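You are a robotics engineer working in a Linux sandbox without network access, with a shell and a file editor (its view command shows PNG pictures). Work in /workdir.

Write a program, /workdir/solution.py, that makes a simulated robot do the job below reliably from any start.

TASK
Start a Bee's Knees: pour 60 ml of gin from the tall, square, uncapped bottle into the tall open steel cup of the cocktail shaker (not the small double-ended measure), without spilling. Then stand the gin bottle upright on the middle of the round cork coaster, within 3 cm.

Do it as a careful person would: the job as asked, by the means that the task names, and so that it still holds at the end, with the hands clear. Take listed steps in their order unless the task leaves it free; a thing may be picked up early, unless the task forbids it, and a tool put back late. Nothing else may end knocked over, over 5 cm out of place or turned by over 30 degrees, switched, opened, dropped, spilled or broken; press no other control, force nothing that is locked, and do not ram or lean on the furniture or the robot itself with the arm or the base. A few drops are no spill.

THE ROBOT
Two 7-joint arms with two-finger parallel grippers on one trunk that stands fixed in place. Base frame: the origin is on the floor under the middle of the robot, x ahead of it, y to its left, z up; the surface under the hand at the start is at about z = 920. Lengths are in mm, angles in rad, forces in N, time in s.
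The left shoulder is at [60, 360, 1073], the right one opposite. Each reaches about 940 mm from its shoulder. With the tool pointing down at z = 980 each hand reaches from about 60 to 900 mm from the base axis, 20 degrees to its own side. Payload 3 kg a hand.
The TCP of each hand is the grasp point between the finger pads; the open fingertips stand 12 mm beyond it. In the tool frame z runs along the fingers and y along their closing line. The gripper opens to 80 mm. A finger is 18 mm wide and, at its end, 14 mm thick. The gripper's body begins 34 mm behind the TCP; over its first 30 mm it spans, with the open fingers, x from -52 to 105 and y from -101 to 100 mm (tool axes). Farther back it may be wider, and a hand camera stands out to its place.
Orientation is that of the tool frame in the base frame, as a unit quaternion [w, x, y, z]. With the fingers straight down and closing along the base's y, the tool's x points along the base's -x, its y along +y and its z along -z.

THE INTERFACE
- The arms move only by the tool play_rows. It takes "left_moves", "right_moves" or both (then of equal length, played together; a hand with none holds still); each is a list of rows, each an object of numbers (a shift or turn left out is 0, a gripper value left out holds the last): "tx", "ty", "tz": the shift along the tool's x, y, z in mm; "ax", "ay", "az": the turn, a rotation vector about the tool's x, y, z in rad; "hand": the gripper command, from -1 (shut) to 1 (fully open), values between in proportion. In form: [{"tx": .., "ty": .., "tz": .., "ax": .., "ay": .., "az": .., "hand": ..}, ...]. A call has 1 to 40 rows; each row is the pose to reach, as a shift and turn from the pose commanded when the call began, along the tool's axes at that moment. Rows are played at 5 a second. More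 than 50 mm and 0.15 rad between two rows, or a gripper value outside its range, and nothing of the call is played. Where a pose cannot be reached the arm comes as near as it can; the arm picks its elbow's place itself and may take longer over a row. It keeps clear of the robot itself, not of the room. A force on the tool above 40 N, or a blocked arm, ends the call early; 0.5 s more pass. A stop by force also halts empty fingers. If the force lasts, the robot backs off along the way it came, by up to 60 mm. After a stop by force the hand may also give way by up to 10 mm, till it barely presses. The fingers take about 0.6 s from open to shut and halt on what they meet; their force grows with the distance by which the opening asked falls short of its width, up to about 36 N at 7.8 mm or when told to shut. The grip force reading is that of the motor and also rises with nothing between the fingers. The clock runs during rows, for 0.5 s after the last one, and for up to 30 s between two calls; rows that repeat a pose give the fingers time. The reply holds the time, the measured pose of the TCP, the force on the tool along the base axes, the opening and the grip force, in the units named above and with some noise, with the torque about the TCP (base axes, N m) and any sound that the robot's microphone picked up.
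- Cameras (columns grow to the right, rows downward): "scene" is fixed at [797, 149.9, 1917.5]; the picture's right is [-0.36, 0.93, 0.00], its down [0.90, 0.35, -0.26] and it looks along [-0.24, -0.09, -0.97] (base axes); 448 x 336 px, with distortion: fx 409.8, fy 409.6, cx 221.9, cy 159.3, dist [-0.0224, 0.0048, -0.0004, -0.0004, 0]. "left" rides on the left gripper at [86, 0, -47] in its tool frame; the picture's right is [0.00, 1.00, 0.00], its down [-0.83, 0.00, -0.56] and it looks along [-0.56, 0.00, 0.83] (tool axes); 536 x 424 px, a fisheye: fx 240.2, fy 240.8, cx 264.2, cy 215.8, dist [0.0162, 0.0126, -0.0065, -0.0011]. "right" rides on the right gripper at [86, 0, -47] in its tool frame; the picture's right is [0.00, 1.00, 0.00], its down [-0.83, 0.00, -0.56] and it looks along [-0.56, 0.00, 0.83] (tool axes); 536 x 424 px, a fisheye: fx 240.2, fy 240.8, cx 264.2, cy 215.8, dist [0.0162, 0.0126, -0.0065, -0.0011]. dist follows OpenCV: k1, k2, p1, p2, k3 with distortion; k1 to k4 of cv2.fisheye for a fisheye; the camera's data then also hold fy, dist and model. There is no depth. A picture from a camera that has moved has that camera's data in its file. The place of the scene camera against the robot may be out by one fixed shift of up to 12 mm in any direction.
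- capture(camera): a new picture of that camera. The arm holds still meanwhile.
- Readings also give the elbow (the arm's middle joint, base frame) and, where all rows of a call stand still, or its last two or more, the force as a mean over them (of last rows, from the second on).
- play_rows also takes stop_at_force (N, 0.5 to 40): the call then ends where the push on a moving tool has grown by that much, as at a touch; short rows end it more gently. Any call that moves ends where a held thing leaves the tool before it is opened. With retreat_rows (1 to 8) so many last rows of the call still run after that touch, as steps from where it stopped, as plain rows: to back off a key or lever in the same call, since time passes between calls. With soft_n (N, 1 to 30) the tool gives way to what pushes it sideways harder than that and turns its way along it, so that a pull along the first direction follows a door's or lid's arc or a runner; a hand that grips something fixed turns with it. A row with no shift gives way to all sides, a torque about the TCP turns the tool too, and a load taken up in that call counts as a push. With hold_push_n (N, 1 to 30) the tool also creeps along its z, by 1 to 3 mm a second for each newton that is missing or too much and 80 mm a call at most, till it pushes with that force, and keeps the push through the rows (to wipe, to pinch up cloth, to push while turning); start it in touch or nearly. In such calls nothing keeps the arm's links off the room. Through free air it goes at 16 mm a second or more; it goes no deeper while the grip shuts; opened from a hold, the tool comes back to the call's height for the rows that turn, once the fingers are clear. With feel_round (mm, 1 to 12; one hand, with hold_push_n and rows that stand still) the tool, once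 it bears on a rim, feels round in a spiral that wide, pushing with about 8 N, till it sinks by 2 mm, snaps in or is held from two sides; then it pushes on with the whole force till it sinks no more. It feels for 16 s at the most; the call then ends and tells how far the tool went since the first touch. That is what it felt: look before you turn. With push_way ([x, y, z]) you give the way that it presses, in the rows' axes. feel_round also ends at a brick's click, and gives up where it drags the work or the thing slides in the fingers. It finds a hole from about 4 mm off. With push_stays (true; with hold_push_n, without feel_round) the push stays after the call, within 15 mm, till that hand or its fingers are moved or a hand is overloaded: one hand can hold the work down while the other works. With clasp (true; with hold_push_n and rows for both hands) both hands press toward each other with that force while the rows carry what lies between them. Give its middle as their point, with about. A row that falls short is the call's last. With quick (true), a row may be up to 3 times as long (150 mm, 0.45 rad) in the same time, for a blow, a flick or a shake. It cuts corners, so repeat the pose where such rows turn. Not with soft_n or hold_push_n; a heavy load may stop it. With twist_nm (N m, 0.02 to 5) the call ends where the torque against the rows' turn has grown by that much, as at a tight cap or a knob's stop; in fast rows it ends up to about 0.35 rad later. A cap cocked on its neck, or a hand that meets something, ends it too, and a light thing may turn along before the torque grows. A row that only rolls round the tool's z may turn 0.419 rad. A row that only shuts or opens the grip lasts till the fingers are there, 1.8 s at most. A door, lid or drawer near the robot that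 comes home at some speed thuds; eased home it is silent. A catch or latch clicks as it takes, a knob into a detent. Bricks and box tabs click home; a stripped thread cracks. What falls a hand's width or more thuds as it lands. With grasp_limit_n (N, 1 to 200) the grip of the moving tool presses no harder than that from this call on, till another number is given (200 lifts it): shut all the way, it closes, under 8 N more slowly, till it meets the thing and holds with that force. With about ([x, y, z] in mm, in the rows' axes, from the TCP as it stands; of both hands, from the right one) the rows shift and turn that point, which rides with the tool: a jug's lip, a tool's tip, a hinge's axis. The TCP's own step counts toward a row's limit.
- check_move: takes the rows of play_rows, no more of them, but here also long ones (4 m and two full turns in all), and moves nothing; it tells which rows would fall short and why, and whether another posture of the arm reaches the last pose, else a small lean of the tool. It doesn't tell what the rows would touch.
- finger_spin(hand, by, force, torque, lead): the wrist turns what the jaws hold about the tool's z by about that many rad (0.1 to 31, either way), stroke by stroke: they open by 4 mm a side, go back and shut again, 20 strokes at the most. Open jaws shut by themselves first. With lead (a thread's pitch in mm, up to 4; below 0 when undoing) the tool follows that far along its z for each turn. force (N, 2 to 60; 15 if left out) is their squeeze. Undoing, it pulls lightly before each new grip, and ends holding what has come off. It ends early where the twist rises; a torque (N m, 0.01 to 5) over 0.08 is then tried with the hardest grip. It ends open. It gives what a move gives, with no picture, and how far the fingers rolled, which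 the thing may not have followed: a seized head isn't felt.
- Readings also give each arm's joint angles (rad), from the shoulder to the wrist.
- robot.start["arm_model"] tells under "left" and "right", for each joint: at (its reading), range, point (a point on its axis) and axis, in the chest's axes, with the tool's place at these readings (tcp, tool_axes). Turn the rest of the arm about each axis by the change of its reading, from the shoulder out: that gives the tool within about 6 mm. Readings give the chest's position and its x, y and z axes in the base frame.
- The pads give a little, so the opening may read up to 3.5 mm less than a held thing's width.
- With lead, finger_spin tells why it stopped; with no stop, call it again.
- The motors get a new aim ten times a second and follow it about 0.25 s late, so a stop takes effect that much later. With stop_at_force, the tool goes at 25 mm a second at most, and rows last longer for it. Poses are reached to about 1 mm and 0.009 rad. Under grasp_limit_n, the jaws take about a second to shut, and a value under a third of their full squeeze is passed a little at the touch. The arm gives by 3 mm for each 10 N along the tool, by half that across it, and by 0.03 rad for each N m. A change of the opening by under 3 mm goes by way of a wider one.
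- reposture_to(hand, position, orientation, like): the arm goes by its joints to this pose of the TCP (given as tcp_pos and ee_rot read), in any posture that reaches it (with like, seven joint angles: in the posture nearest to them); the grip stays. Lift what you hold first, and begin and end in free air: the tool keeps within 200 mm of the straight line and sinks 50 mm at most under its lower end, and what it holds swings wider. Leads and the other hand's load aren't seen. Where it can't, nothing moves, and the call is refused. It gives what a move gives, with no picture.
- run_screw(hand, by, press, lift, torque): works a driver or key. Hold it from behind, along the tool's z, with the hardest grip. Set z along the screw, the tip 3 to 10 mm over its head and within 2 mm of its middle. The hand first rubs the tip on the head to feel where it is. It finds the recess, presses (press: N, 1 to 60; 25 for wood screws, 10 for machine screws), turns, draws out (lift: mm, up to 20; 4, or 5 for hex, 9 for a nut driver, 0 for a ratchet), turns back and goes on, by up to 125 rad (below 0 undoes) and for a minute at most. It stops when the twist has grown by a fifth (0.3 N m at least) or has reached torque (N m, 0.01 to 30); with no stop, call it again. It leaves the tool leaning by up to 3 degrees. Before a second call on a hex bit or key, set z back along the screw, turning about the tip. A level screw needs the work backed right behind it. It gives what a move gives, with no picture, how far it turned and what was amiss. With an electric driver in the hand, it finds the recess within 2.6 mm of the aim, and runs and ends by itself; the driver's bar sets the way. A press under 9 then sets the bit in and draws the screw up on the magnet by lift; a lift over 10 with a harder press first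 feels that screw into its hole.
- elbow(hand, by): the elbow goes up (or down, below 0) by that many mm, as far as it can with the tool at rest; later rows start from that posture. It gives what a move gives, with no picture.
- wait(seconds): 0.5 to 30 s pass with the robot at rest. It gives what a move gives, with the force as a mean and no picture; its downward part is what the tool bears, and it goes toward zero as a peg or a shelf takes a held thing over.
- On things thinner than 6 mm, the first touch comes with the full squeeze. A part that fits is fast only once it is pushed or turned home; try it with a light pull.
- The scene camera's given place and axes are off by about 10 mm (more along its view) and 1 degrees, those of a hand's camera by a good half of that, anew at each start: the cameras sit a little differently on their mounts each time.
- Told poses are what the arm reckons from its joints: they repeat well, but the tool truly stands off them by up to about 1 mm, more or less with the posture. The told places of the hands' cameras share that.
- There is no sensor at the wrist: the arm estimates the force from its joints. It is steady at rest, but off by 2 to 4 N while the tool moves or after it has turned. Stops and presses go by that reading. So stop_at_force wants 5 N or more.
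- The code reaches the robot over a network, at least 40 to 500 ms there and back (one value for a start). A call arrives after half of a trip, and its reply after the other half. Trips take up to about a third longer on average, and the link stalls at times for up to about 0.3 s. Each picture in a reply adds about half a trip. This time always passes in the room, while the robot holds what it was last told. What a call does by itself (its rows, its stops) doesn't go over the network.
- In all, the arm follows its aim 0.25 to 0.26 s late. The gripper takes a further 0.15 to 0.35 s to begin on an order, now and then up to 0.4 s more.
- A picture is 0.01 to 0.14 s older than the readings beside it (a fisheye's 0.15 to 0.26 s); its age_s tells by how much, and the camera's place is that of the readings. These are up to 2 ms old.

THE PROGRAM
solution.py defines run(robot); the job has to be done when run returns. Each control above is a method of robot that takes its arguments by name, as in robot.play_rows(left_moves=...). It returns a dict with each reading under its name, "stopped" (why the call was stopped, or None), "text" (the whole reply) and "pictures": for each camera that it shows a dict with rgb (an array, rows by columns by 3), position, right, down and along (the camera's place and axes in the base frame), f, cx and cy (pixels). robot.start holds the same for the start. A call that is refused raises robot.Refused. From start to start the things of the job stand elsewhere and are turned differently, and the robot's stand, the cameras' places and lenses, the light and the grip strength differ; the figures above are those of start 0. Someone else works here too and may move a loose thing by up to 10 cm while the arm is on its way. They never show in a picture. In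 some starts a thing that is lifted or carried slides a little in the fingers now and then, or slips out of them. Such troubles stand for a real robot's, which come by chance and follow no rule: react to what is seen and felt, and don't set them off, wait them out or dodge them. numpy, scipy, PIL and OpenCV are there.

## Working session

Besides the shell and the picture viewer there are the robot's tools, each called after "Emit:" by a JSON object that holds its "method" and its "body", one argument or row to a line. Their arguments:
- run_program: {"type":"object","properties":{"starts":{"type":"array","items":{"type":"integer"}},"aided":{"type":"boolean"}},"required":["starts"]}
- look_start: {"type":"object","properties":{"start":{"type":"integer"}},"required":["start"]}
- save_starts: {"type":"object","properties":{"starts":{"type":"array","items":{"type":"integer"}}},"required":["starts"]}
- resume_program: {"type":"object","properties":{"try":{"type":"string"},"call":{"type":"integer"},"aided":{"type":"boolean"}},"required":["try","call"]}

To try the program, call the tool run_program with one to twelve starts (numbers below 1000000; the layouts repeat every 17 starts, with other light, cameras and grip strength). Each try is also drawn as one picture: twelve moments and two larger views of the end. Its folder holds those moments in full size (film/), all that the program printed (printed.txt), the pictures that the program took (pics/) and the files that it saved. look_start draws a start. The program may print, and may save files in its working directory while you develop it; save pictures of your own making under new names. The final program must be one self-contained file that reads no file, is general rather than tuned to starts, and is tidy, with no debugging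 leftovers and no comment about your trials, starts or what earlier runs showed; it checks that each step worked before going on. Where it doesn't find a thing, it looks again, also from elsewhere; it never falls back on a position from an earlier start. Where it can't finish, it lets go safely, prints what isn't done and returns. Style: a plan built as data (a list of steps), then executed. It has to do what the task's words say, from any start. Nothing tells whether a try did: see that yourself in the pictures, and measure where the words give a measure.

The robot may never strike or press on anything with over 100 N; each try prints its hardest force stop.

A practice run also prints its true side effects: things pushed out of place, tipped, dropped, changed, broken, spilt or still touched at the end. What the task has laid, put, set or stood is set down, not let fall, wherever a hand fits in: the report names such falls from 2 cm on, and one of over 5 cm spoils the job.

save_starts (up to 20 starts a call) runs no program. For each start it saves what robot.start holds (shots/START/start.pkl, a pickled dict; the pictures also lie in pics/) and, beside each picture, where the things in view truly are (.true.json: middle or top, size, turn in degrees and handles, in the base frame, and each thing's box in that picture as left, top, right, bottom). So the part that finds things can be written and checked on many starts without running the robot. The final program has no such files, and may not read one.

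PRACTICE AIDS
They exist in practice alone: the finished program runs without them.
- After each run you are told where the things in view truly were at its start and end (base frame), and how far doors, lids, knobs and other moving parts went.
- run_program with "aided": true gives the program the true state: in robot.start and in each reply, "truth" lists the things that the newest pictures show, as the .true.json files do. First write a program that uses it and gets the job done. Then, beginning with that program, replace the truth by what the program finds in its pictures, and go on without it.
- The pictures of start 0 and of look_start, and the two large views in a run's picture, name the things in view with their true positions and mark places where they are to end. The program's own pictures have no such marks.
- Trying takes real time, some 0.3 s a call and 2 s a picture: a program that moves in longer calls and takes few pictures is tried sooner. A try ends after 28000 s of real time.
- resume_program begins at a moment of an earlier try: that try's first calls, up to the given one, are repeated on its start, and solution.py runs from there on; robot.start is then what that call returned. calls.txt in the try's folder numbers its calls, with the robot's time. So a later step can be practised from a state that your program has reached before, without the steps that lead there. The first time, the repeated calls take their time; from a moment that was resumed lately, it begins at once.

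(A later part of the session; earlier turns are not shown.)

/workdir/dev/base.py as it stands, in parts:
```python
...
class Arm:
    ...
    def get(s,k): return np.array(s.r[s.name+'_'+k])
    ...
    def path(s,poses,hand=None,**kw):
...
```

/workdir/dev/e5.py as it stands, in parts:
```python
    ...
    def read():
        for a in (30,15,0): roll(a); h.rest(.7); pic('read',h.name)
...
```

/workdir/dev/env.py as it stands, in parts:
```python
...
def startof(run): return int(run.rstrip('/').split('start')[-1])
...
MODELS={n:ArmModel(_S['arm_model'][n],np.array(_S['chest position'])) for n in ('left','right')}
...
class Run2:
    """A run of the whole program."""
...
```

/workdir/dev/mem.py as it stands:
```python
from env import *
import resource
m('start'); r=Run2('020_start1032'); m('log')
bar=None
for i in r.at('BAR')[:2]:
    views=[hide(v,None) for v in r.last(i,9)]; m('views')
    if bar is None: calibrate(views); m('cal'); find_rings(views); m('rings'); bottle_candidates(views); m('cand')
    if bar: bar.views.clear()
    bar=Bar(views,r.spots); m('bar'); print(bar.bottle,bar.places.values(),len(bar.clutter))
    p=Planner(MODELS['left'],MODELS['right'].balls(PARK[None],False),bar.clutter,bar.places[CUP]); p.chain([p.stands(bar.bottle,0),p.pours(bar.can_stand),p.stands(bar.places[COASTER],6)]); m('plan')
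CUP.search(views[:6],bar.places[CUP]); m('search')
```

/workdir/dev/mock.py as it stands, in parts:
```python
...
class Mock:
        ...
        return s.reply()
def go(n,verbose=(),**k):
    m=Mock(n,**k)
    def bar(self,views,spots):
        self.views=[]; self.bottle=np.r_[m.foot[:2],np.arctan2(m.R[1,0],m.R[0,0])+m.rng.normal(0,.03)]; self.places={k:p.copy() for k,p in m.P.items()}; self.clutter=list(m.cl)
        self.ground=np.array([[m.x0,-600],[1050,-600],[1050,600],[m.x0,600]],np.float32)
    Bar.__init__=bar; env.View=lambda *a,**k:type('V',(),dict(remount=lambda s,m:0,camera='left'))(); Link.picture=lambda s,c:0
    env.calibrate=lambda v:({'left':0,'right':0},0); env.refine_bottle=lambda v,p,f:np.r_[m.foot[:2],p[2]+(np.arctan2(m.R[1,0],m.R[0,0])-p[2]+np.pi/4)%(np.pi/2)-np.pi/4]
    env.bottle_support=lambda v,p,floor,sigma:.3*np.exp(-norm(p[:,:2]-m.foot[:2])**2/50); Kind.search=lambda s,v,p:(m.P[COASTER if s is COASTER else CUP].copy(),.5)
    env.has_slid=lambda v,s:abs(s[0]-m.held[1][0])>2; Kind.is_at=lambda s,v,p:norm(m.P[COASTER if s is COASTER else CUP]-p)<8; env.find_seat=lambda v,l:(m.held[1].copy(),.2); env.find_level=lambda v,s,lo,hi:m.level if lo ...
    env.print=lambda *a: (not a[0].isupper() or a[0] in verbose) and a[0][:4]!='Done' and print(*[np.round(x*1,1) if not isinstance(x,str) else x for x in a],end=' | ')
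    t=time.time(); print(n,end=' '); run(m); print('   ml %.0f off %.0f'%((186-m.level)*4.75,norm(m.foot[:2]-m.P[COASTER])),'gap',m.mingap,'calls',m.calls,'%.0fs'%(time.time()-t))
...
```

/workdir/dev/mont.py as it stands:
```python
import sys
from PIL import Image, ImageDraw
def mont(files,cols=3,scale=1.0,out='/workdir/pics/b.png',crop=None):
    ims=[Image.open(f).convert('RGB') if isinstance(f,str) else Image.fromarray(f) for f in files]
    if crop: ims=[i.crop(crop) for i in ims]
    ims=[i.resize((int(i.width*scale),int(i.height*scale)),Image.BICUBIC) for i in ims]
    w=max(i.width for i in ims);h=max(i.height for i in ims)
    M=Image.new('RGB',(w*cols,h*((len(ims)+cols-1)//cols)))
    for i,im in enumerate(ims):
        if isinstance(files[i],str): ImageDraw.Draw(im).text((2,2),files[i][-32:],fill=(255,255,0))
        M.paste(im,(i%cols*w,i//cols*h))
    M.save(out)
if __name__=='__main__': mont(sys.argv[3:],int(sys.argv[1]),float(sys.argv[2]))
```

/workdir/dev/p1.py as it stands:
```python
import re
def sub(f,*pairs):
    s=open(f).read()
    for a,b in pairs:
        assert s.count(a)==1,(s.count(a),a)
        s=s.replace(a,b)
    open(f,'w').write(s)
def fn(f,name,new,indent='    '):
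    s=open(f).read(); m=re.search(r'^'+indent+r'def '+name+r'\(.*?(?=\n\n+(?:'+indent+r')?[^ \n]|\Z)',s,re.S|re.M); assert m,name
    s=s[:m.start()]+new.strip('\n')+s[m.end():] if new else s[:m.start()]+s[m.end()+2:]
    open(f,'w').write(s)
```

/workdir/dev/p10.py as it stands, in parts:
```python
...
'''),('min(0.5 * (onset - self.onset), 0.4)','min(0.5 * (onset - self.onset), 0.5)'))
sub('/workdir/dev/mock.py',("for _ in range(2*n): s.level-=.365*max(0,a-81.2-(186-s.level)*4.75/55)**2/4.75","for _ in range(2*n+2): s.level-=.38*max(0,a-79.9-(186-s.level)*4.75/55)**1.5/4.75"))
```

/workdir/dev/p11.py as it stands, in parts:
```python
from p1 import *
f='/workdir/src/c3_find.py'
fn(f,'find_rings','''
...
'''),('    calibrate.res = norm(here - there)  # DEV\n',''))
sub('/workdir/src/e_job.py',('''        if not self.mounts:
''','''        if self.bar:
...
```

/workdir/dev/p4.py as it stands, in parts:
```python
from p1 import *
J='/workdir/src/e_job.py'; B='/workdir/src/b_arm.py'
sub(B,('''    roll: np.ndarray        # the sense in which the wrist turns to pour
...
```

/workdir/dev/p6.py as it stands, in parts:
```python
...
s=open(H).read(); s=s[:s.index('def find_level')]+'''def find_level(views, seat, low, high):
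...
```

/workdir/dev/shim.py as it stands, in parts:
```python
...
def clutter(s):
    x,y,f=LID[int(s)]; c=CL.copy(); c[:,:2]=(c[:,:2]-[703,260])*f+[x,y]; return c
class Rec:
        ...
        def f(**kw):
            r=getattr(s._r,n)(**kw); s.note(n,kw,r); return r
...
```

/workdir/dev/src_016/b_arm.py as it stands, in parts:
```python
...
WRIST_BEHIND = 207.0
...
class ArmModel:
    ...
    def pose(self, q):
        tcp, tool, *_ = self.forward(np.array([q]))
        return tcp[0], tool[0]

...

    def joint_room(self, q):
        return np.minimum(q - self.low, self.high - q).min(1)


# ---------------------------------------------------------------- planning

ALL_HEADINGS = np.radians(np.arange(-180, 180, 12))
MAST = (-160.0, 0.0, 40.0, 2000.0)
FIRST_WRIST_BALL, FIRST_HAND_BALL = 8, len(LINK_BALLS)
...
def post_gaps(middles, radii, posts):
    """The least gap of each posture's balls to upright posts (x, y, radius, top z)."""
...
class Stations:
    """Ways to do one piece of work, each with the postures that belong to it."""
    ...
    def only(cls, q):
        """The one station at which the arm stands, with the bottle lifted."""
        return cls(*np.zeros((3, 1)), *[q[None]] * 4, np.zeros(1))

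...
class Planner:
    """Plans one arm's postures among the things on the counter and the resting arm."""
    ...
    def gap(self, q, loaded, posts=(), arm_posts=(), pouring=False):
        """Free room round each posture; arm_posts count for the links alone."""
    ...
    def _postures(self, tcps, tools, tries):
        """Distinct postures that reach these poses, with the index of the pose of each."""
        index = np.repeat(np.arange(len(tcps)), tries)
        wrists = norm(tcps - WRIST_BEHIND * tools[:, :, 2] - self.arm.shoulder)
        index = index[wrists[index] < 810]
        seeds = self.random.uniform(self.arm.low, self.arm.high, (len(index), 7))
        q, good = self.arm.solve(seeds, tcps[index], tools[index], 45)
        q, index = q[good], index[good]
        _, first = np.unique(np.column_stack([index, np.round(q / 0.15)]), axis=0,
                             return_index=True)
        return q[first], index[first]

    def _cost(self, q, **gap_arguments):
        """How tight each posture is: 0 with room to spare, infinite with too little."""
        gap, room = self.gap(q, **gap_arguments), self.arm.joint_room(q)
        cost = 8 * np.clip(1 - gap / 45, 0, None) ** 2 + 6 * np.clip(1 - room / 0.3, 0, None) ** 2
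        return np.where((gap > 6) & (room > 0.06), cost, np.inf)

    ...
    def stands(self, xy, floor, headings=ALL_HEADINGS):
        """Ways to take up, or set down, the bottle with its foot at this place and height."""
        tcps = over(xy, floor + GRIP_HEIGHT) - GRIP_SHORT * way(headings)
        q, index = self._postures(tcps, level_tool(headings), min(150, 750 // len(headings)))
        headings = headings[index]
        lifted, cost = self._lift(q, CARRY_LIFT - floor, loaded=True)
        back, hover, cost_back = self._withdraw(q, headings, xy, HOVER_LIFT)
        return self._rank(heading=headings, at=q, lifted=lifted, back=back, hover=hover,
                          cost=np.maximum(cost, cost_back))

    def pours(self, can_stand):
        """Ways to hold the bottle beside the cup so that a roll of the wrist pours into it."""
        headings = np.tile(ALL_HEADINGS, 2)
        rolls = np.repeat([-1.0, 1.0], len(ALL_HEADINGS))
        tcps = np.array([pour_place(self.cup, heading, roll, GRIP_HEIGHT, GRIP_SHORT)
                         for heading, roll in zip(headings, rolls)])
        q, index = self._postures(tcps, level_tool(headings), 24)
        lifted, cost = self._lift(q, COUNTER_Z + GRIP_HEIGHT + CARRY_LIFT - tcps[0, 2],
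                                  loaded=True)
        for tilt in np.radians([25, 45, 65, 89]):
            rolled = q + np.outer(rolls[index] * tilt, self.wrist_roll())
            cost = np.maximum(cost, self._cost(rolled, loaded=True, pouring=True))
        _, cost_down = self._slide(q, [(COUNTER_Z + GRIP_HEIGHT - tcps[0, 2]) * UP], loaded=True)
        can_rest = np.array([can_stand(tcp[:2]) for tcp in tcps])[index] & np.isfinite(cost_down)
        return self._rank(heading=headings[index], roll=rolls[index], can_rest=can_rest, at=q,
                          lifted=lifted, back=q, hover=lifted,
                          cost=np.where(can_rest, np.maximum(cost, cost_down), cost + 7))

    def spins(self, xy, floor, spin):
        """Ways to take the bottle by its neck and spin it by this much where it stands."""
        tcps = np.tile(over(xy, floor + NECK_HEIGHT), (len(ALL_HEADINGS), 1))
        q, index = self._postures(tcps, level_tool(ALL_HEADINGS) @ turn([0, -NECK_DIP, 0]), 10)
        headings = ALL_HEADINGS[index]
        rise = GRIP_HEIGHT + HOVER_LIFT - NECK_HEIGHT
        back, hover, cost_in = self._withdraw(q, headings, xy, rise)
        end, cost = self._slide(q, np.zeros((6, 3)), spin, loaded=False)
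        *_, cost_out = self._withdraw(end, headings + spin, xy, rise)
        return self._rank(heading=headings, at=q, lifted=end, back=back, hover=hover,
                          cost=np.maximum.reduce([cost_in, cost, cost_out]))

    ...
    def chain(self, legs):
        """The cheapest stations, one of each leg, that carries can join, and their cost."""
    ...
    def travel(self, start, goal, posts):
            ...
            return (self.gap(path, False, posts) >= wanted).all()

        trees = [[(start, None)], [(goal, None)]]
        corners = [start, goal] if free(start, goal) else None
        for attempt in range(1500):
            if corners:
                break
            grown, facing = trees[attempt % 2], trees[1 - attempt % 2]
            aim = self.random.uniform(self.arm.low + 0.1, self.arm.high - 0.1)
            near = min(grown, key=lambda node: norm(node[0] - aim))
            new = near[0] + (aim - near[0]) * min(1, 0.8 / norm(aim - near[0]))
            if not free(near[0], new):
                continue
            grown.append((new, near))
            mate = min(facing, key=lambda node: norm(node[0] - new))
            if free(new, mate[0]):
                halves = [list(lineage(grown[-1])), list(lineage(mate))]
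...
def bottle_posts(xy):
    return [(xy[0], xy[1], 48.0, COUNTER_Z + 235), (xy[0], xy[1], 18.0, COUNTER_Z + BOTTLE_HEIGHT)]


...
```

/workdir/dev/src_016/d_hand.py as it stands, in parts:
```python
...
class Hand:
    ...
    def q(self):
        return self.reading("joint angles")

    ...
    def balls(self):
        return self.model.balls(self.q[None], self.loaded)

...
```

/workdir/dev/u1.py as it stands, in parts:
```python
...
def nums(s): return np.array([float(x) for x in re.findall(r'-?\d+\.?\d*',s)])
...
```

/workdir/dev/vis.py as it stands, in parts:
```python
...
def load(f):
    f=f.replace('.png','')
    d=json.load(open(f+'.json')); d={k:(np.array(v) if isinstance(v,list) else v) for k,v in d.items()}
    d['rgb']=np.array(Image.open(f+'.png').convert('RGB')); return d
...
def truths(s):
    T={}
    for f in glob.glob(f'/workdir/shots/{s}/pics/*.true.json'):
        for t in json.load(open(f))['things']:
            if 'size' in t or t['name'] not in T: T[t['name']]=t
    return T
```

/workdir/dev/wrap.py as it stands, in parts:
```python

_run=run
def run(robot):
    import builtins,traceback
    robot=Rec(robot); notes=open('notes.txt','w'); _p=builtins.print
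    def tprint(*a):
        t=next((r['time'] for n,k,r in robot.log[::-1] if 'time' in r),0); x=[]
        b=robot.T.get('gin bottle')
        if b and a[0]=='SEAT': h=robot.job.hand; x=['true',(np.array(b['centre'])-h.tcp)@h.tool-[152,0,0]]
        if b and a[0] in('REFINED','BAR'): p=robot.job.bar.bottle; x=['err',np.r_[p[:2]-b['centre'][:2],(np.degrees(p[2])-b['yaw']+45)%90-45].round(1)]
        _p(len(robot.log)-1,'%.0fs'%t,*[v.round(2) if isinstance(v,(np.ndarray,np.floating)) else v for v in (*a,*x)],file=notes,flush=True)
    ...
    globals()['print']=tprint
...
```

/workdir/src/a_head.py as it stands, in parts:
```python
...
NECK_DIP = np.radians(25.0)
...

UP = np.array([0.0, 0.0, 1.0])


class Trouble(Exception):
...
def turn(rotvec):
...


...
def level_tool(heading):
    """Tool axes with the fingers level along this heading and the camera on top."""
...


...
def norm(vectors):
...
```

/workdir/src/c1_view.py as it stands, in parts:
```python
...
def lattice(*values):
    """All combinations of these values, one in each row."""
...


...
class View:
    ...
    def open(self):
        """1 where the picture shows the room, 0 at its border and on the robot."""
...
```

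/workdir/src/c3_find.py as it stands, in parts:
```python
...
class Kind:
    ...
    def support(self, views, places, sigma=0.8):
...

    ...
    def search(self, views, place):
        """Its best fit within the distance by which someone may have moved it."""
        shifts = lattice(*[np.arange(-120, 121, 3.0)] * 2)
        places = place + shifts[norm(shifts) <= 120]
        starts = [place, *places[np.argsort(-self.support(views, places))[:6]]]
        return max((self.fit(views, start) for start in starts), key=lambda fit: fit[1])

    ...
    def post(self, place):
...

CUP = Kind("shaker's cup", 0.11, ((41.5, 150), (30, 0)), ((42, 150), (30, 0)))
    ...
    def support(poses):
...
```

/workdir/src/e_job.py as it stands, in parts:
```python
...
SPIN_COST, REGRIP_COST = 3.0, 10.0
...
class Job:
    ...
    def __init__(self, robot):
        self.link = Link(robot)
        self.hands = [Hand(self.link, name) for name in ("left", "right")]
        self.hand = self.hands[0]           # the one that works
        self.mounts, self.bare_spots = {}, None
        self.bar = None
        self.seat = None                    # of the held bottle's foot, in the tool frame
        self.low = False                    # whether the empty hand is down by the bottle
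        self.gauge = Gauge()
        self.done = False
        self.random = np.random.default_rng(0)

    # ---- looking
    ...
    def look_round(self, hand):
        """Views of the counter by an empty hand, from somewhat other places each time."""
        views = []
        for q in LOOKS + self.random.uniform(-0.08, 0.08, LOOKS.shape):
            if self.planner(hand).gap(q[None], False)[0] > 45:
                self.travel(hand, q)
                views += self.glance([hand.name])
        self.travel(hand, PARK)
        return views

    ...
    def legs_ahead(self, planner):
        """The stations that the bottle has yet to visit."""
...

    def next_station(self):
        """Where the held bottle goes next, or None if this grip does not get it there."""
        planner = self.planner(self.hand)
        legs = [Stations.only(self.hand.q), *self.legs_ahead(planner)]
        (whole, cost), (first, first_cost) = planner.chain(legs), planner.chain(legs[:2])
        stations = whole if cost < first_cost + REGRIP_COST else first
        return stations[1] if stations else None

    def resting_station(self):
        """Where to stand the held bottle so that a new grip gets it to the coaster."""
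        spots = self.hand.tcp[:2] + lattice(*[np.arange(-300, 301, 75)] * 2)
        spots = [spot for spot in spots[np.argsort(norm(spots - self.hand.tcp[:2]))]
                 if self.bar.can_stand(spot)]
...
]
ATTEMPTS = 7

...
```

```bash
cd /workdir/dev; cat > p12.py <<'E'
from p1 import *
sub('/workdir/src/c3_find.py',('''        starts = [place, *places[np.argsort(-self.support(views, places))[:6]]]
''','''        rough = np.concatenate([self.support(views, part) for part in np.array_split(places, 10)])
        starts = [place, *places[np.argsort(-rough)[:6]]]
'''))
sub('/workdir/src/e_job.py',('ATTEMPTS = 7','ATTEMPTS = 10'))
E
python p12.py; python mem.py | tail -1; sh mk.sh shim.py wrap.py; for m in cup coaster bottle; do python mock.py "slide=.03,move='$m',seed=3" > m_$m.txt 2>&1 & done; wait; cat m_cup.txt m_coaster.txt m_bottle.txt | grep -i "not\|spill\|drop\|error" | cut -c1-400; cat m_*.txt | grep -o "gap ([-0-9]*" | sort -t'(' -k2 -n | head -5
```

```text
search 307 227 52.7s
12 MOVE [944. -52.] | Could not stand the bottle on the coaster: this grip does not get the bottle to the coaster. | Could not stand the bottle on the coaster: this grip does not get the bottle to the coaster. | Could not stand the bottle on the coaster: this grip does not get the bottle to the coaster. | Could not stand the bottle on the coaster: this grip does not get the bottle to the coaster. 
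0 MOVE [856. 133.] | Could not turn the bottle if no hand can take it well: the bottle is no longer where it stood. |    ml 61 off 2 gap (34, 130) calls 246 18s
1 MOVE [386.  47.] | Could not take the bottle: the bottle is no longer where it stood. |    ml 59 off 4 gap (40, 92) calls 191 17s
2 MOVE [ 729. -132.] | Could not turn the bottle if no hand can take it well: the bottle is no longer where it stood. |    ml 61 off 2 gap (40, 87) calls 201 12s
3 MOVE [793. -87.] | Could not take the bottle: the bottle is no longer where it stood. |    ml 62 off 0 gap (40, 138) calls 313 21s
4 MOVE [596. -94.] | Could not take the bottle: the bottle is no longer where it stood. |    ml 58 off 2 gap (40, 83) calls 180 14s
5 MOVE [801.  45.] | Could not take the bottle: the bottle is no longer where it stood. |    ml 60 off 0 gap (32, 85) calls 185 14s
6 MOVE [428.   1.] | Could not take the bottle: the bottle is no longer where it stood. |    ml 60 off 2 gap (39, 86) calls 183 9s
7 MOVE [432.  62.] | Could not take the bottle: the bottle is no longer where it stood. |    ml 59 off 2 gap (35, 137) calls 250 17s
8 MOVE [ 767. -131.] | Could not turn the bottle if no hand can take it well: the bottle is no longer where it stood. |    ml 62 off 0 gap (12, 128) calls 233 19s
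9 MOVE [ 770. -135.] | Could not take the bottle: the bottle is no longer where it stood. |    ml 59 off 3 gap (30, 72) calls 218 9s
10 MOVE [458. -44.] | Could not turn the bottle if no hand can take it well: the bottle is no longer where it stood. |    ml 58 off 0 gap (28, 134) calls 220 15s
11 MOVE [467. -34.] | Could not take the bottle: the bottle is no longer where it stood. |    ml 59 off 0 gap (35, 171) calls 180 11s
12 MOVE [404. -96.] | Could not take the bottle: the bottle is no longer where it stood. |    ml 61 off 0 gap (19, 228) calls 240 46s
13 MOVE [ 544. -115.] | Could not take the bottle: the bottle is no longer where it stood. |    ml 62 off 0 gap (36, 71) calls 182 9s
14 MOVE [564.  65.] | Could not take the bottle: the bottle is no longer where it stood. |    ml 59 off 0 gap (31, 73) calls 184 10s
15 MOVE [888.  72.] | Could not turn the bottle if no hand can take it well: the bottle is no longer where it stood. |    ml 59 off 3 gap (20, 72) calls 213 11s
16 MOVE [ 767. -115.] | Could not turn the bottle if no hand can take it well: the bottle is no longer where it stood. |    ml 62 off 0 gap (25, 76) calls 205 12s
gap (-36
gap (-10
gap (11
gap (12
gap (19
```

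```bash
cd /workdir/dev; grep "gap (-" m_*.txt | cut -c1-200; grep "^12" m_c*.txt | rev | cut -c1-300 | rev
```

```text
m_cup.txt:9 MOVE [678. -10.] |    ml 59 off 3 gap (-10, 39) calls 196 8s
m_cup.txt:11 MOVE [725.  73.] |    ml 58 off 1 gap (-36, 160) calls 166 9sbash: rev: command not found
bash: rev: command not found
```

View /workdir/runs/020_start1032/film.png

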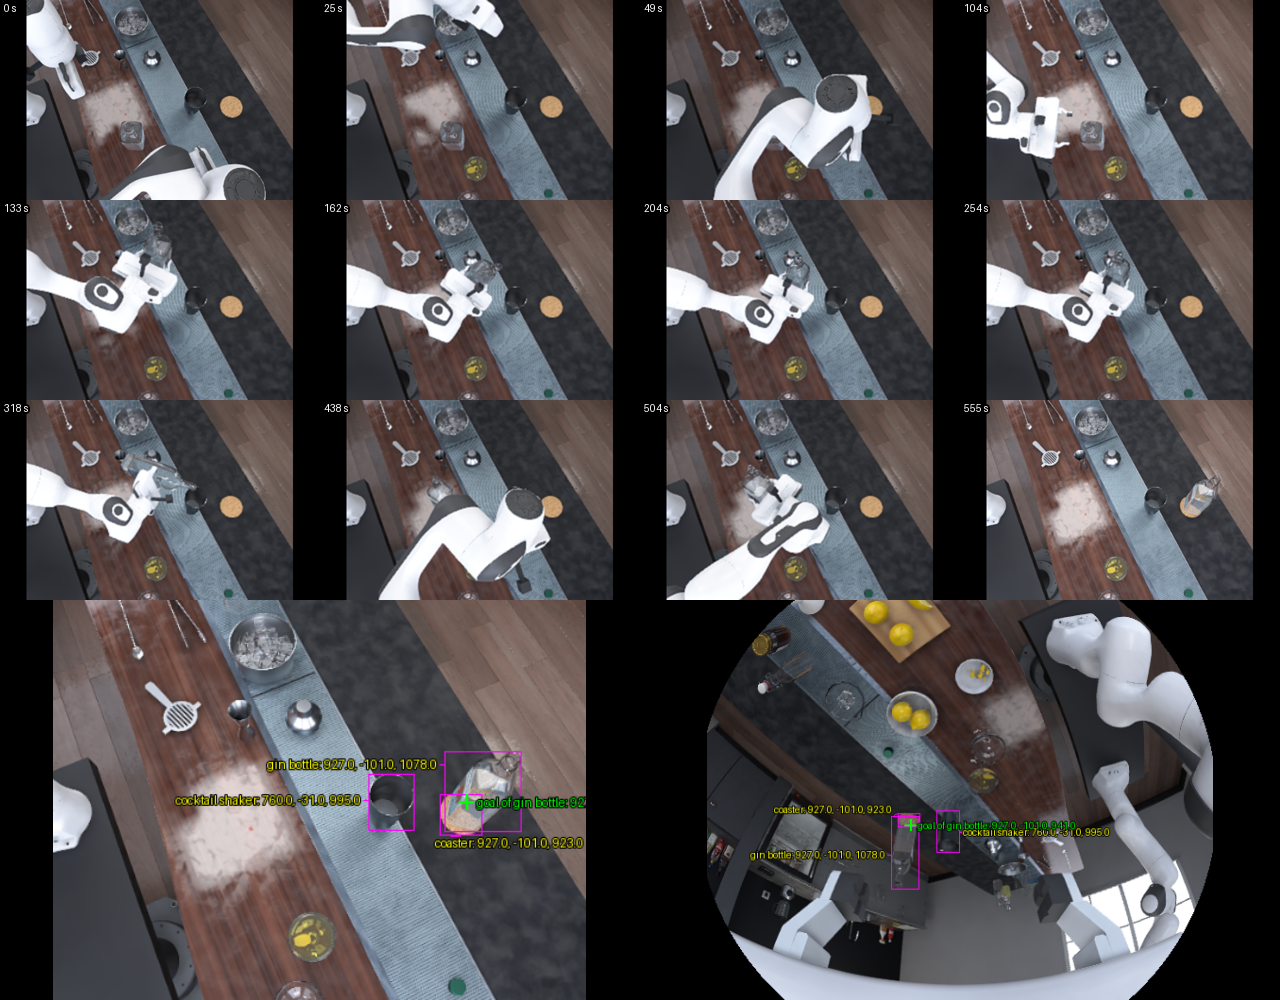

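```bash
cd /workdir/dev; cat > dbg.py <<'E'
import mock,env
from env import *
_t=Planner.travel
def t(self,start,goal,posts):
    p=_t(self,start,goal,posts)
    if posts and p is not None: print('\n  ends',self.gap(np.array([start,goal]),False,posts),'real',self.gap(p,False,bottle_posts(posts[0])).round()[::2])
    return p
Planner.travel=t
mock.go(11,slide=.03,move='cup',seed=3,verbose=('STATION','TAKE'))
E
python dbg.py; grep "^12" m_c*.txt | tail -c 500
```

```text
11 TAKE right 355.8 [ 4.1 10.7  0.9 10.5] | 
  ends [135.645  13.032] real [136. 150. 158. 158. 158. 158. 158. 158. 158. 158. 157. 157. 157. 157. 157. 157. 125.  86.  65.  65.  83.]
MOVE [725.  73.] | STATION -24.0 -1.0 1 0.4 [ 0.6  0.4  0.2  1.8 -1.9  1.3 -0.9] | STATION -36.0 -1.0 1 0.4 [-1.3 -0.6  1.9  2.  -1.3  1.  -0.9] | STATION -12.0 0.0 0.0 2.9 [-1.8 -1.3  1.7  1.6 -1.9  0.1  0.1] | 
  ends [ 12.506 135.645] real [ 80. 113. 116. 119. 122. 124. 127. 130. 132. 134. 137. 139. 141. 143. 145. 147. 149. 150. 152. 153. 154. 156. 157. 149.]
   ml 58 off 1 gap (-36, 160) calls 166 5s
r. | Could not stand the bottle on the coaster: this grip does not get the bottle to the coaster. | Could not stand the bottle on the coaster: this grip does not get the bottle to the coaster. | Could not stand the bottle on the coaster: this grip does not get the bottle to the coaster. | Not done, with 59 ml poured: stand the bottle on the coaster; see that it stands there |    ml 59 off 266 gap (39, 252) calls 1267 302s
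m_cup.txt:12 MOVE [687. -65.] |    ml 61 off 0 gap (40, 66) calls 236 48s
```

```bash
cd /workdir/dev; cat > dbg.py <<'E'
import mock,env
from env import *
_s=mock.Mock.set
def st(s,h,q):
    _s(s,h,q); c,r=MODELS[h].balls(q[None],False)
    g=[post_gaps(c,r,s.cl)[0],post_gaps(c,r,CUP.post(s.P[CUP]))[0],post_gaps(c[:,:FIRST_HAND_BALL],r[:FIRST_HAND_BALL],bottle_posts(s.foot))[0]]
    if 158<=s.calls<=160 and (min(g)<10 or s.rng.random()<.3): print(s.calls,q,MODELS[h].pose(q)[0].round(),np.round(g))
mock.Mock.set=st
mock.go(11,slide=.03,move='cup',seed=3); print(MODELS['right'].low,MODELS['right'].high)
E
python dbg.py
```

```text
11 MOVE [725.  73.] | 158 [-1.782 -1.695  1.371  1.813 -0.697 -0.314 -0.765] [ 796. -134. 1066.] [-23.  46.  42.]
158 [-1.782 -1.695  1.371  1.813 -0.697 -0.314 -0.765] [ 796. -134. 1066.] [-23.  46.  42.]
158 [-1.782 -1.695  1.371  1.813 -0.697 -0.314 -0.765] [ 796. -134. 1066.] [-23.  46.  42.]
159 [-1.767 -1.698  1.371  1.832 -0.695 -0.318 -0.767] [ 791. -133. 1066.] [-22.  44.  47.]
159 [-1.752 -1.698  1.372  1.852 -0.688 -0.322 -0.775] [ 786. -132. 1067.] [-24.  42.  52.]
160 [-1.729 -1.698  1.374  1.879 -0.682 -0.326 -0.784] [ 779. -131. 1068.] [-26.  40.  59.]
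160 [-1.706 -1.698  1.378  1.907 -0.67  -0.329 -0.799] [ 772. -129. 1069.] [-27.  38.  67.]
160 [-1.683 -1.698  1.383  1.936 -0.656 -0.332 -0.817] [ 765. -128. 1069.] [-29.  37.  74.]
160 [-1.66  -1.698  1.388  1.963 -0.643 -0.334 -0.834] [ 758. -126. 1069.] [-31.  36.  81.]
160 [-1.637 -1.698  1.392  1.99  -0.631 -0.335 -0.851] [ 751. -125. 1068.] [-33.  35.  88.]
160 [-1.614 -1.698  1.397  2.016 -0.621 -0.336 -0.865] [ 744. -123. 1068.] [-35.  35.  96.]
160 [-1.591 -1.698  1.401  2.041 -0.613 -0.337 -0.877] [ 736. -122. 1068.] [-36.  36. 103.]
   ml 58 off 1 gap (-36, 160) calls 166 5s
[-2.862 -1.728 -2.862  0.47  -2.862 -0.576 -3.648] [2.862 1.728 2.862 3.037 2.862 3.124 2.077]
```

```bash
cd /workdir/dev; cat > gp.py <<'E'
from env import *
from u1 import nums
exec(open('shim.py').read())
for d in sorted(d for p in sys.argv[1:] for d in glob.glob('/workdir/runs/'+p+'*')):
    if not os.path.exists(d+'/cal.pkl'): continue
    r=Run2(d); n=startof(d)%17; T=vis.truths(n); cl=clutter(T['gin bottle']['centre'][0]); g=[]; dev=[]
    for h,m in MODELS.items():
        I=[i for i,x in enumerate(r.log) if h+'_joint angles' in x[2]]; Q=np.array([r.log[i][2][h+'_joint angles'] for i in I]); G=post_gaps(*m.balls(Q,False),cl); g.append((round(G.min()),I[G.argmin()]))
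    for k,l in enumerate(r.lines):
        if l[2]=='TAKE': h=l[3].split()[0]
        if l[2]=='STATION':
            at=nums(l[3])[-7:]; i=next((i for i in range(int(l[0]),len(r.log)) if r.log[i][1].get('stop_at_force')==10),None)
            if i: dev.append('%.2f(q6 %.1f)'%(np.abs(at-r.log[i][2].get(h+'_joint angles')).max(),at[5]))
    print(r.name[9:],n,min(g),*dev)
E
python gp.py 017 019 020
```

```text
102 0 (65, 251) 0.02(q6 1.0) 0.04(q6 1.8)
104 2 (32, 114) 0.01(q6 1.2) 0.05(q6 0.7)
110 8 (133, 116) 0.09(q6 0.9) 0.15(q6 1.9)
112 10 (25, 135) 0.06(q6 0.2) 0.04(q6 0.2) 0.06(q6 0.3)
114 12 (44, 362) 0.05(q6 1.4) 0.01(q6 1.4) 0.07(q6 0.6)
66 15 (86, 113) 0.01(q6 1.4) 0.08(q6 1.9)
171 1 (82, 194) 0.20(q6 0.9) 0.02(q6 0.9) 0.07(q6 1.6)
173 3 (21, 49) 0.30(q6 1.6) 0.03(q6 1.7)
174 4 (118, 73) 0.04(q6 1.5) 0.12(q6 0.7)
175 5 (80, 149) 0.07(q6 1.3) 0.05(q6 1.9)
176 6 (46, 212) 0.05(q6 0.6) 0.07(q6 0.4)
177 7 (36, 173) 0.05(q6 0.8) 0.04(q6 0.6)
179 9 (46, 51) 0.01(q6 0.7) 0.03(q6 1.2)
181 11 (48, 228) 0.05(q6 1.4) 0.07(q6 1.0)
183 13 (66, 125) 0.03(q6 1.0) 0.08(q6 0.9)
184 14 (39, 347) 0.02(q6 1.4) 0.04(q6 2.0)
186 16 (46, 244) 0.01(q6 1.0) 0.03(q6 1.8)
1024 4 (121, 111) 0.02(q6 1.5) 0.12(q6 0.7)
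1025 5 (58, 315) 0.06(q6 1.3) 0.03(q6 0.8) 0.06(q6 1.3)
1027 7 (38, 285) 0.03(q6 0.8) 0.06(q6 0.6)
1028 8 (135, 115) 0.02(q6 0.6) 0.05(q6 1.0)
1029 9 (48, 51) 0.02(q6 0.7) 0.03(q6 1.2)
1030 10 (27, 201) 0.07(q6 0.2) 0.06(q6 0.3)
1032 12 (46, 271) 0.02(q6 1.2) 0.03(q6 0.6)
1035 15 (87, 111) 0.05(q6 1.0) 0.06(q6 1.9)
1036 16 (44, 254) 0.01(q6 1.0) 0.03(q6 1.8)
```

```bash
cd /workdir/dev; cat > p13.py <<'E'
from p1 import *
sub('/workdir/src/b_arm.py',('''    def joint_room(self, q):
        return np.minimum(q - self.low, self.high - q).min(1)
''','''    def joint_room(self, q):
        """How far each posture is from the joints' ends and from a straight wrist."""
        return np.c_[q - self.low, self.high - q, np.abs(q[:, 5]) - 0.04].min(1)
'''))
E
python p13.py; python mock.py "" 0 1 2 3 4 5 6 7 8 9 > m1.txt & python mock.py "" 10 11 12 13 14 15 16 > m2.txt; wait; cat m1.txt m2.txt | paste - - ; python mock.py "slide=.03,move='cup',seed=3" 10 11;  python mock.py "verbose=('STATION','TAKE','SPIN')" 10; sh mk.sh shim.py wrap.py
```

```text
0    ml 61 off 0 gap (29, 93) calls 197 6s	1    ml 60 off 0 gap (40, 51) calls 150 5s
2    ml 61 off 0 gap (31, 84) calls 195 5s	3    ml 60 off 0 gap (20, 38) calls 149 5s
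4    ml 59 off 0 gap (40, 50) calls 133 6s	5    ml 58 off 0 gap (32, 50) calls 133 4s
6    ml 60 off 0 gap (40, 52) calls 149 3s	7    ml 60 off 0 gap (40, 50) calls 149 3s
8    ml 61 off 0 gap (21, 89) calls 196 6s	9    ml 59 off 0 gap (40, 51) calls 133 3s
10 Could not pour the gin into the shaker's cup: this grip does not get the bottle to the shaker's cup. | Could not pour the gin into the shaker's cup: this grip does not get the bottle to the shaker's cup. | Could not pour the gin into the shaker's cup: this grip does not get the bottle to the shaker's cup. | Could not pour the gin into the shaker's cup: this grip does not get the bottle to the shaker's cup. | Could not pour the gin into the shaker's cup: this grip does not get the bottle to the shaker's cup. | Could not pour the gin into the shaker's cup: this grip does not get the bottle to the shaker's cup. | Could not pour the gin into the shaker's cup: this grip does not get the bottle to the shaker's cup. | Could not pour the gin into the shaker's cup: this grip does not get the bottle to the shaker's cup. | Could not pour the gin into the shaker's cup: this grip does not get the bottle to the shaker's cup. | Could not pour the gin into the shaker's cup: this grip does not get the bottle to the shaker's cup. | Not done, with 0 ml poured: pour the gin into the shaker's cup; change the grip if the coaster needs another; stand the bottle on the coaster; see that it stands there |    ml 0 off 282 gap (42, 85) calls 610 43s	11    ml 61 off 0 gap (35, 138) calls 147 3s
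12    ml 59 off 0 gap (19, 193) calls 205 21s	13    ml 62 off 0 gap (28, 39) calls 149 5s
14    ml 63 off 0 gap (40, 51) calls 167 5s	15    ml 61 off 0 gap (40, 100) calls 198 6s
16    ml 59 off 0 gap (40, 98) calls 179 6s	
10 Could not pour the gin into the shaker's cup: this grip does not get the bottle to the shaker's cup. | Could not pour the gin into the shaker's cup: this grip does not get the bottle to the shaker's cup. | Could not pour the gin into the shaker's cup: this grip does not get the bottle to the shaker's cup. | Could not pour the gin into the shaker's cup: this grip does not get the bottle to the shaker's cup. | Could not pour the gin into the shaker's cup: this grip does not get the bottle to the shaker's cup. | Could not pour the gin into the shaker's cup: this grip does not get the bottle to the shaker's cup. | Could not pour the gin into the shaker's cup: this grip does not get the bottle to the shaker's cup. | Could not pour the gin into the shaker's cup: this grip does not get the bottle to the shaker's cup. | Could not pour the gin into the shaker's cup: this grip does not get the bottle to the shaker's cup. | Could not pour the gin into the shaker's cup: this grip does not get the bottle to the shaker's cup. | Not done, with 0 ml poured: pour the gin into the shaker's cup; change the grip if the coaster needs another; stand the bottle on the coaster; see that it stands there |    ml 0 off 282 gap (42, 85) calls 610 43s
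11 MOVE [725.  73.] |    ml 59 off 0 gap (35, 157) calls 163 4s
10 SPIN left [-108.    32.6] 20.4 | TAKE left -72.3 [ 9.4 19. ] | Could not pour the gin into the shaker's cup: this grip does not get the bottle to the shaker's cup. | TAKE left -68.6 [ 9.5 19.1] | Could not pour the gin into the shaker's cup: this grip does not get the bottle to the shaker's cup. | TAKE left -68.1 [ 9.4 19.1] | Could not pour the gin into the shaker's cup: this grip does not get the bottle to the shaker's cup. | TAKE left -71.2 [ 9.4 19.1] | Could not pour the gin into the shaker's cup: this grip does not get the bottle to the shaker's cup. | TAKE left -73.6 [ 9.4 19. ] | Could not pour the gin into the shaker's cup: this grip does not get the bottle to the shaker's cup. | TAKE left -71.1 [ 9.4 19.1] | Could not pour the gin into the shaker's cup: this grip does not get the bottle to the shaker's cup. | TAKE left -71.4 [ 9.4 19.1] | Could not pour the gin into the shaker's cup: this grip does not get the bottle to the shaker's cup. | TAKE left -73.0 [ 9.4 19. ] | Could not pour the gin into the shaker's cup: this grip does not get the bottle to the shaker's cup. | TAKE left -68.8 [ 9.5 19.1] | Could not pour the gin into the shaker's cup: this grip does not get the bottle to the shaker's cup. | TAKE left -69.8 [ 9.5 19.1] | Could not pour the gin into the shaker's cup: this grip does not get the bottle to the shaker's cup. | Not done, with 0 ml poured: pour the gin into the shaker's cup; change the grip if the coaster needs another; stand the bottle on the coaster; see that it stands there |    ml 0 off 282 gap (42, 85) calls 610 42s
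```

```bash
cd /workdir/dev; cat > p14.py <<'E'
from p1 import *
sub('/workdir/src/b_arm.py',('''        """How far each posture is from the joints' ends and from a straight wrist."""
        return np.c_[q - self.low, self.high - q, np.abs(q[:, 5]) - 0.04].min(1)
''','''        return np.minimum(q - self.low, self.high - q).min(1)
'''),('''        cost = 8 * np.clip(1 - gap / 45, 0, None) ** 2 + 6 * np.clip(1 - room / 0.3, 0, None) ** 2
''','''        wrist_bend = np.abs(q[:, 5])
        cost = np.clip(1 - np.c_[gap / 45, room / 0.3, wrist_bend / 0.3], 0, None) ** 2 @ [8, 6, 6]
'''),('        self.random = np.random.default_rng(0)\n',''),('seeds = self.random.','seeds = RANDOM.'),('aim = self.random.','aim = RANDOM.'),
('''        headings = np.tile(ALL_HEADINGS, 2)
        rolls = np.repeat([-1.0, 1.0], len(ALL_HEADINGS))
''','''        headings, rolls = lattice(np.radians(np.arange(-180, 180, 4)), (-1, 1)).T
'''),('level_tool(headings), 24)','level_tool(headings), 2000)'),('level_tool(headings), min(150, 750 // len(headings)))','level_tool(headings), 750)'),('turn([0, -NECK_DIP, 0]), 10)','turn([0, -NECK_DIP, 0]), 400)'),
('''        index = np.repeat(np.arange(len(tcps)), tries)
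        wrists = norm(tcps - WRIST_BEHIND * tools[:, :, 2] - self.arm.shoulder)
        index = index[wrists[index] < 810]
''','''        wrists = norm(tcps - WRIST_BEHIND * tools[:, :, 2] - self.arm.shoulder)
        in_reach = np.flatnonzero(wrists < 810)
        index = np.repeat(in_reach, tries // max(len(in_reach), 3))
'''))
sub('/workdir/src/e_job.py',('        self.random = np.random.default_rng(0)\n',''),('self.random.uniform','RANDOM.uniform'))
sub('/workdir/src/a_head.py',('UP = np.array([0.0, 0.0, 1.0])\n','UP = np.array([0.0, 0.0, 1.0])\nRANDOM = np.random.default_rng(0)\n'))
fn('/workdir/src/e_job.py','next_station','''
    def next_station(self):
        """Where the held bottle goes next, or None if this grip does not get it there."""
        planner = self.planner(self.hand)
        for _ in range(3):
            legs = [Stations.only(self.hand.q), *self.legs_ahead(planner)]
            (whole, cost), (first, first_cost) = planner.chain(legs), planner.chain(legs[:2])
            stations = whole if cost < first_cost + REGRIP_COST else first
            if stations:
                return stations[1]
        return None
''')
sub('/workdir/dev/mock.py',("    m=Mock(n,**k)\n","    m=Mock(n,**k); env.RANDOM=np.random.default_rng(k.get('seed',0)); cs=[f for f in sorted(glob.glob('/workdir/runs/0[12]*/cal.pkl')) if int(f.split('/')[3][:3])>15 and startof(f[:-8])%17==n]; seen=pickle.load(open(cs[k.get('seed',0)%len(cs)],'rb'))[2]\n"),("self.clutter=list(m.cl)","self.clutter=list(seen)"))
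E
python p14.py; cat > mm.sh <<'E'
#!/bin/sh
python mock.py "$1" 0 1 2 3 4 5 6 7 8 9 > m1.txt 2>&1 & python mock.py "$1" 10 11 12 13 14 15 16 > m2.txt 2>&1; wait; cat m1.txt m2.txt | sed 's/Could not [^:]*: //g; s/  */ /g' | awk '{ if (length($0)>170) print substr($0,1,100) " ... " substr($0,length($0)-60); else print }'
E
sh mm.sh "" | paste - - -; for s in 1 2 3; do python mock.py "verbose=('STATION','TAKE','SPIN'),seed=$s" 10 | cut -c1-330; done
```

```text
0 ml 61 off 0 gap (29, 93) calls 197 10s	1 ml 60 off 0 gap (40, 53) calls 154 7s	2 ml 61 off 0 gap (31, 84) calls 196 8s
3 ml 61 off 0 gap (20, 38) calls 148 6s	4 ml 60 off 0 gap (40, 51) calls 151 6s	5 ml 61 off 0 gap (40, 51) calls 149 6s
6 ml 60 off 0 gap (39, 145) calls 150 5s	7 ml 60 off 0 gap (40, 50) calls 149 6s	8 ml 61 off 0 gap (21, 95) calls 202 9s
9 ml 59 off 0 gap (40, 51) calls 132 5s	10 ml 60 off 0 gap (23, 99) calls 197 8s	11 ml 61 off 0 gap (40, 51) calls 149 6s
12 ml 59 off 0 gap (23, 199) calls 211 29s	13 ml 62 off 0 gap (28, 38) calls 147 6s	14 ml 63 off 0 gap (40, 51) calls 166 6s
15 ml 61 off 0 gap (40, 99) calls 196 10s	16 ml 59 off 0 gap (40, 97) calls 177 10s	
10 SPIN left [-144.    30.4] 14.0 | TAKE left -73.8 [ 5.7 15.2] | STATION -28.0 -1.0 1 3.8 [0.1 0.8 0.3 1.2 2.7 0.4 0.2] | STATION -84.0 0.0 0.0 0.0 [0.3 0.9 0.4 1.1 1.6 0.9 1. ] |    ml 58 off 0 gap (23, 99) calls 180 8s
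10 SPIN left [-144.    43.8] 13.9 | TAKE left -63.0 [ 4.7 14.1] | STATION -4.0 1.0 0 8.3 [ 0.1  1.1 -0.2  0.7  2.6  0.2  0.7] | STATION -72.0 0.0 0.0 0.3 [0.4 0.8 0.3 1.2 2.  0.7 0.8] |    ml 62 off 0 gap (37, 172) calls 182 8s
10 SPIN left [-144.    33.8] 19.7 | TAKE left -70.5 [ 8.9 18.5] | STATION -28.0 -1.0 1 4.7 [ 0.3  0.7 -0.   1.2  2.7  0.4  0.4] | STATION -84.0 0.0 0.0 0.0 [0.4 0.9 0.2 1.1 1.7 0.9 1. ] |    ml 61 off 0 gap (23, 99) calls 197 8s
```

```bash
cd /workdir/dev; (for s in 1 2 3 4; do sh mm.sh "seed=$s,slide=.03" | sed "s/^/none$s /"; done; for s in 1 2 4; do for m in cup coaster bottle; do sh mm.sh "seed=$s,move='$m'" | sed "s/^/$m$s /"; done; done) > stress.txt 2>&1; wc -l stress.txt; grep "Not done\|SPILL\|DROP\|rror\|gap (-\|gap ([0-9],\|off [0-9][0-9]" stress.txt
```

```text
Still running in the background as job /tmp/bash_jobs.1000/109eedbcff07 (pid 7320).
```

```bash
cd /workdir/dev; for i in $(seq 56); do [ -f /tmp/bash_jobs.1000/109eedbcff07/rc ] && break; sleep 10; done; wc -l stress.txt; grep "Not done\|SPILL\|DROP\|rror\|gap (-\|gap ([0-9],\|off [0-9][0-9]" stress.txt
```

```text
204 stress.txt
cup1 8 MOVE [ 660. -137.] | ml 60 off 0 gap (7, 82) calls 193 15s
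coaster1 7 MOVE [970. -59.] | this grip does not get the bottle to the coaster. | this grip does not get the  ...  it stands there | ml 59 off 126 gap (40, 51) calls 1150 334s
bottle1 12 MOVE [466. -3.] | the bottle is no longer where it stood. | ml 61 off 0 gap (8, 76) calls 192 23s
cup2 8 MOVE [ 708. -161.] | no hand can take the bottle as it stands. | no hand can take the bottle as it ... hat it stands there | ml 0 off 474 gap (53, 38) calls 339 69s
cup2 10 MOVE [896. 272.] | ml 61 off 0 gap (-4, 115) calls 212 11s
bottle2 15 MOVE [964. -26.] | the bottle is no longer where it stood. | no hand can take the bottle as it st ... at it stands there | ml 0 off 512 gap (249, 35) calls 301 67s
cup4 12 MOVE [814. -52.] | this grip does not get the bottle to the coaster. | this grip does not get the ...  it stands there | ml 59 off 343 gap (33, 78) calls 1215 253s
coaster4 7 MOVE [974. -85.] | this grip does not get the bottle to the coaster. | this grip does not get the  ... it stands there | ml 62 off 226 gap (38, 727) calls 1206 367s
coaster4 12 MOVE [903. -21.] | this grip does not get the bottle to the coaster. | this grip does not get the ... it stands there | ml 60 off 205 gap (31, 192) calls 1255 390s
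```

```bash
cd /workdir/dev; kill -- -$(cat /tmp/bash_jobs.1000/109eedbcff07/pid) 2>/dev/null; cat > p15.py <<'E'
from p1 import *
sub('/workdir/src/b_arm.py',('np.arange(-180, 180, 12)','np.arange(-180, 180, 4)'),('lattice(np.radians(np.arange(-180, 180, 4)), (-1, 1))','lattice(ALL_HEADINGS, (-1, 1))'),('level_tool(headings), 750)','level_tool(headings), 1000)'),('0]), 400)','0]), 600)'))
E
python p15.py; sed -i 's/^def go(n/env.ATTEMPTS=3\ndef go(n/' mock.py; sh mm.sh "seed=5,slide=.02" | paste - - -; (python mock.py "seed=2,move='cup'" 8;  python mock.py "seed=4,move='cup'" 12) | tail -c 250; sh mk.sh shim.py wrap.py
```

```text
0 ml 60 off 2 gap (27, 94) calls 214 13s	1 ml 60 off 0 gap (40, 52) calls 150 8s	2 ml 60 off 0 gap (29, 88) calls 199 11s
3 ml 59 off 2 gap (23, 40) calls 154 8s	4 ml 60 off 3 gap (40, 51) calls 166 8s	5 ml 61 off 2 gap (40, 52) calls 166 8s
6 ml 60 off 0 gap (40, 53) calls 151 7s	7 ml 60 off 2 gap (38, 160) calls 165 8s	8 ml 62 off 0 gap (26, 85) calls 197 12s
9 ml 60 off 0 gap (38, 144) calls 150 7s	10 ml 58 off 0 gap (23, 100) calls 181 10s	11 ml 60 off 2 gap (40, 53) calls 151 7s
12 ml 60 off 0 gap (24, 190) calls 205 36s	13 ml 62 off 0 gap (28, 39) calls 148 8s	14 ml 60 off 2 gap (40, 52) calls 166 9s
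15 ml 59 off 2 gap (32, 88) calls 199 13s	16 ml 58 off 0 gap (39, 172) calls 178 13s	
tle to the coaster. | Could not stand the bottle on the coaster: this grip does not get the bottle to the coaster. | Not done, with 61 ml poured: stand the bottle on the coaster; see that it stands there |    ml 61 off 286 gap (33, 79) calls 436 90s
```

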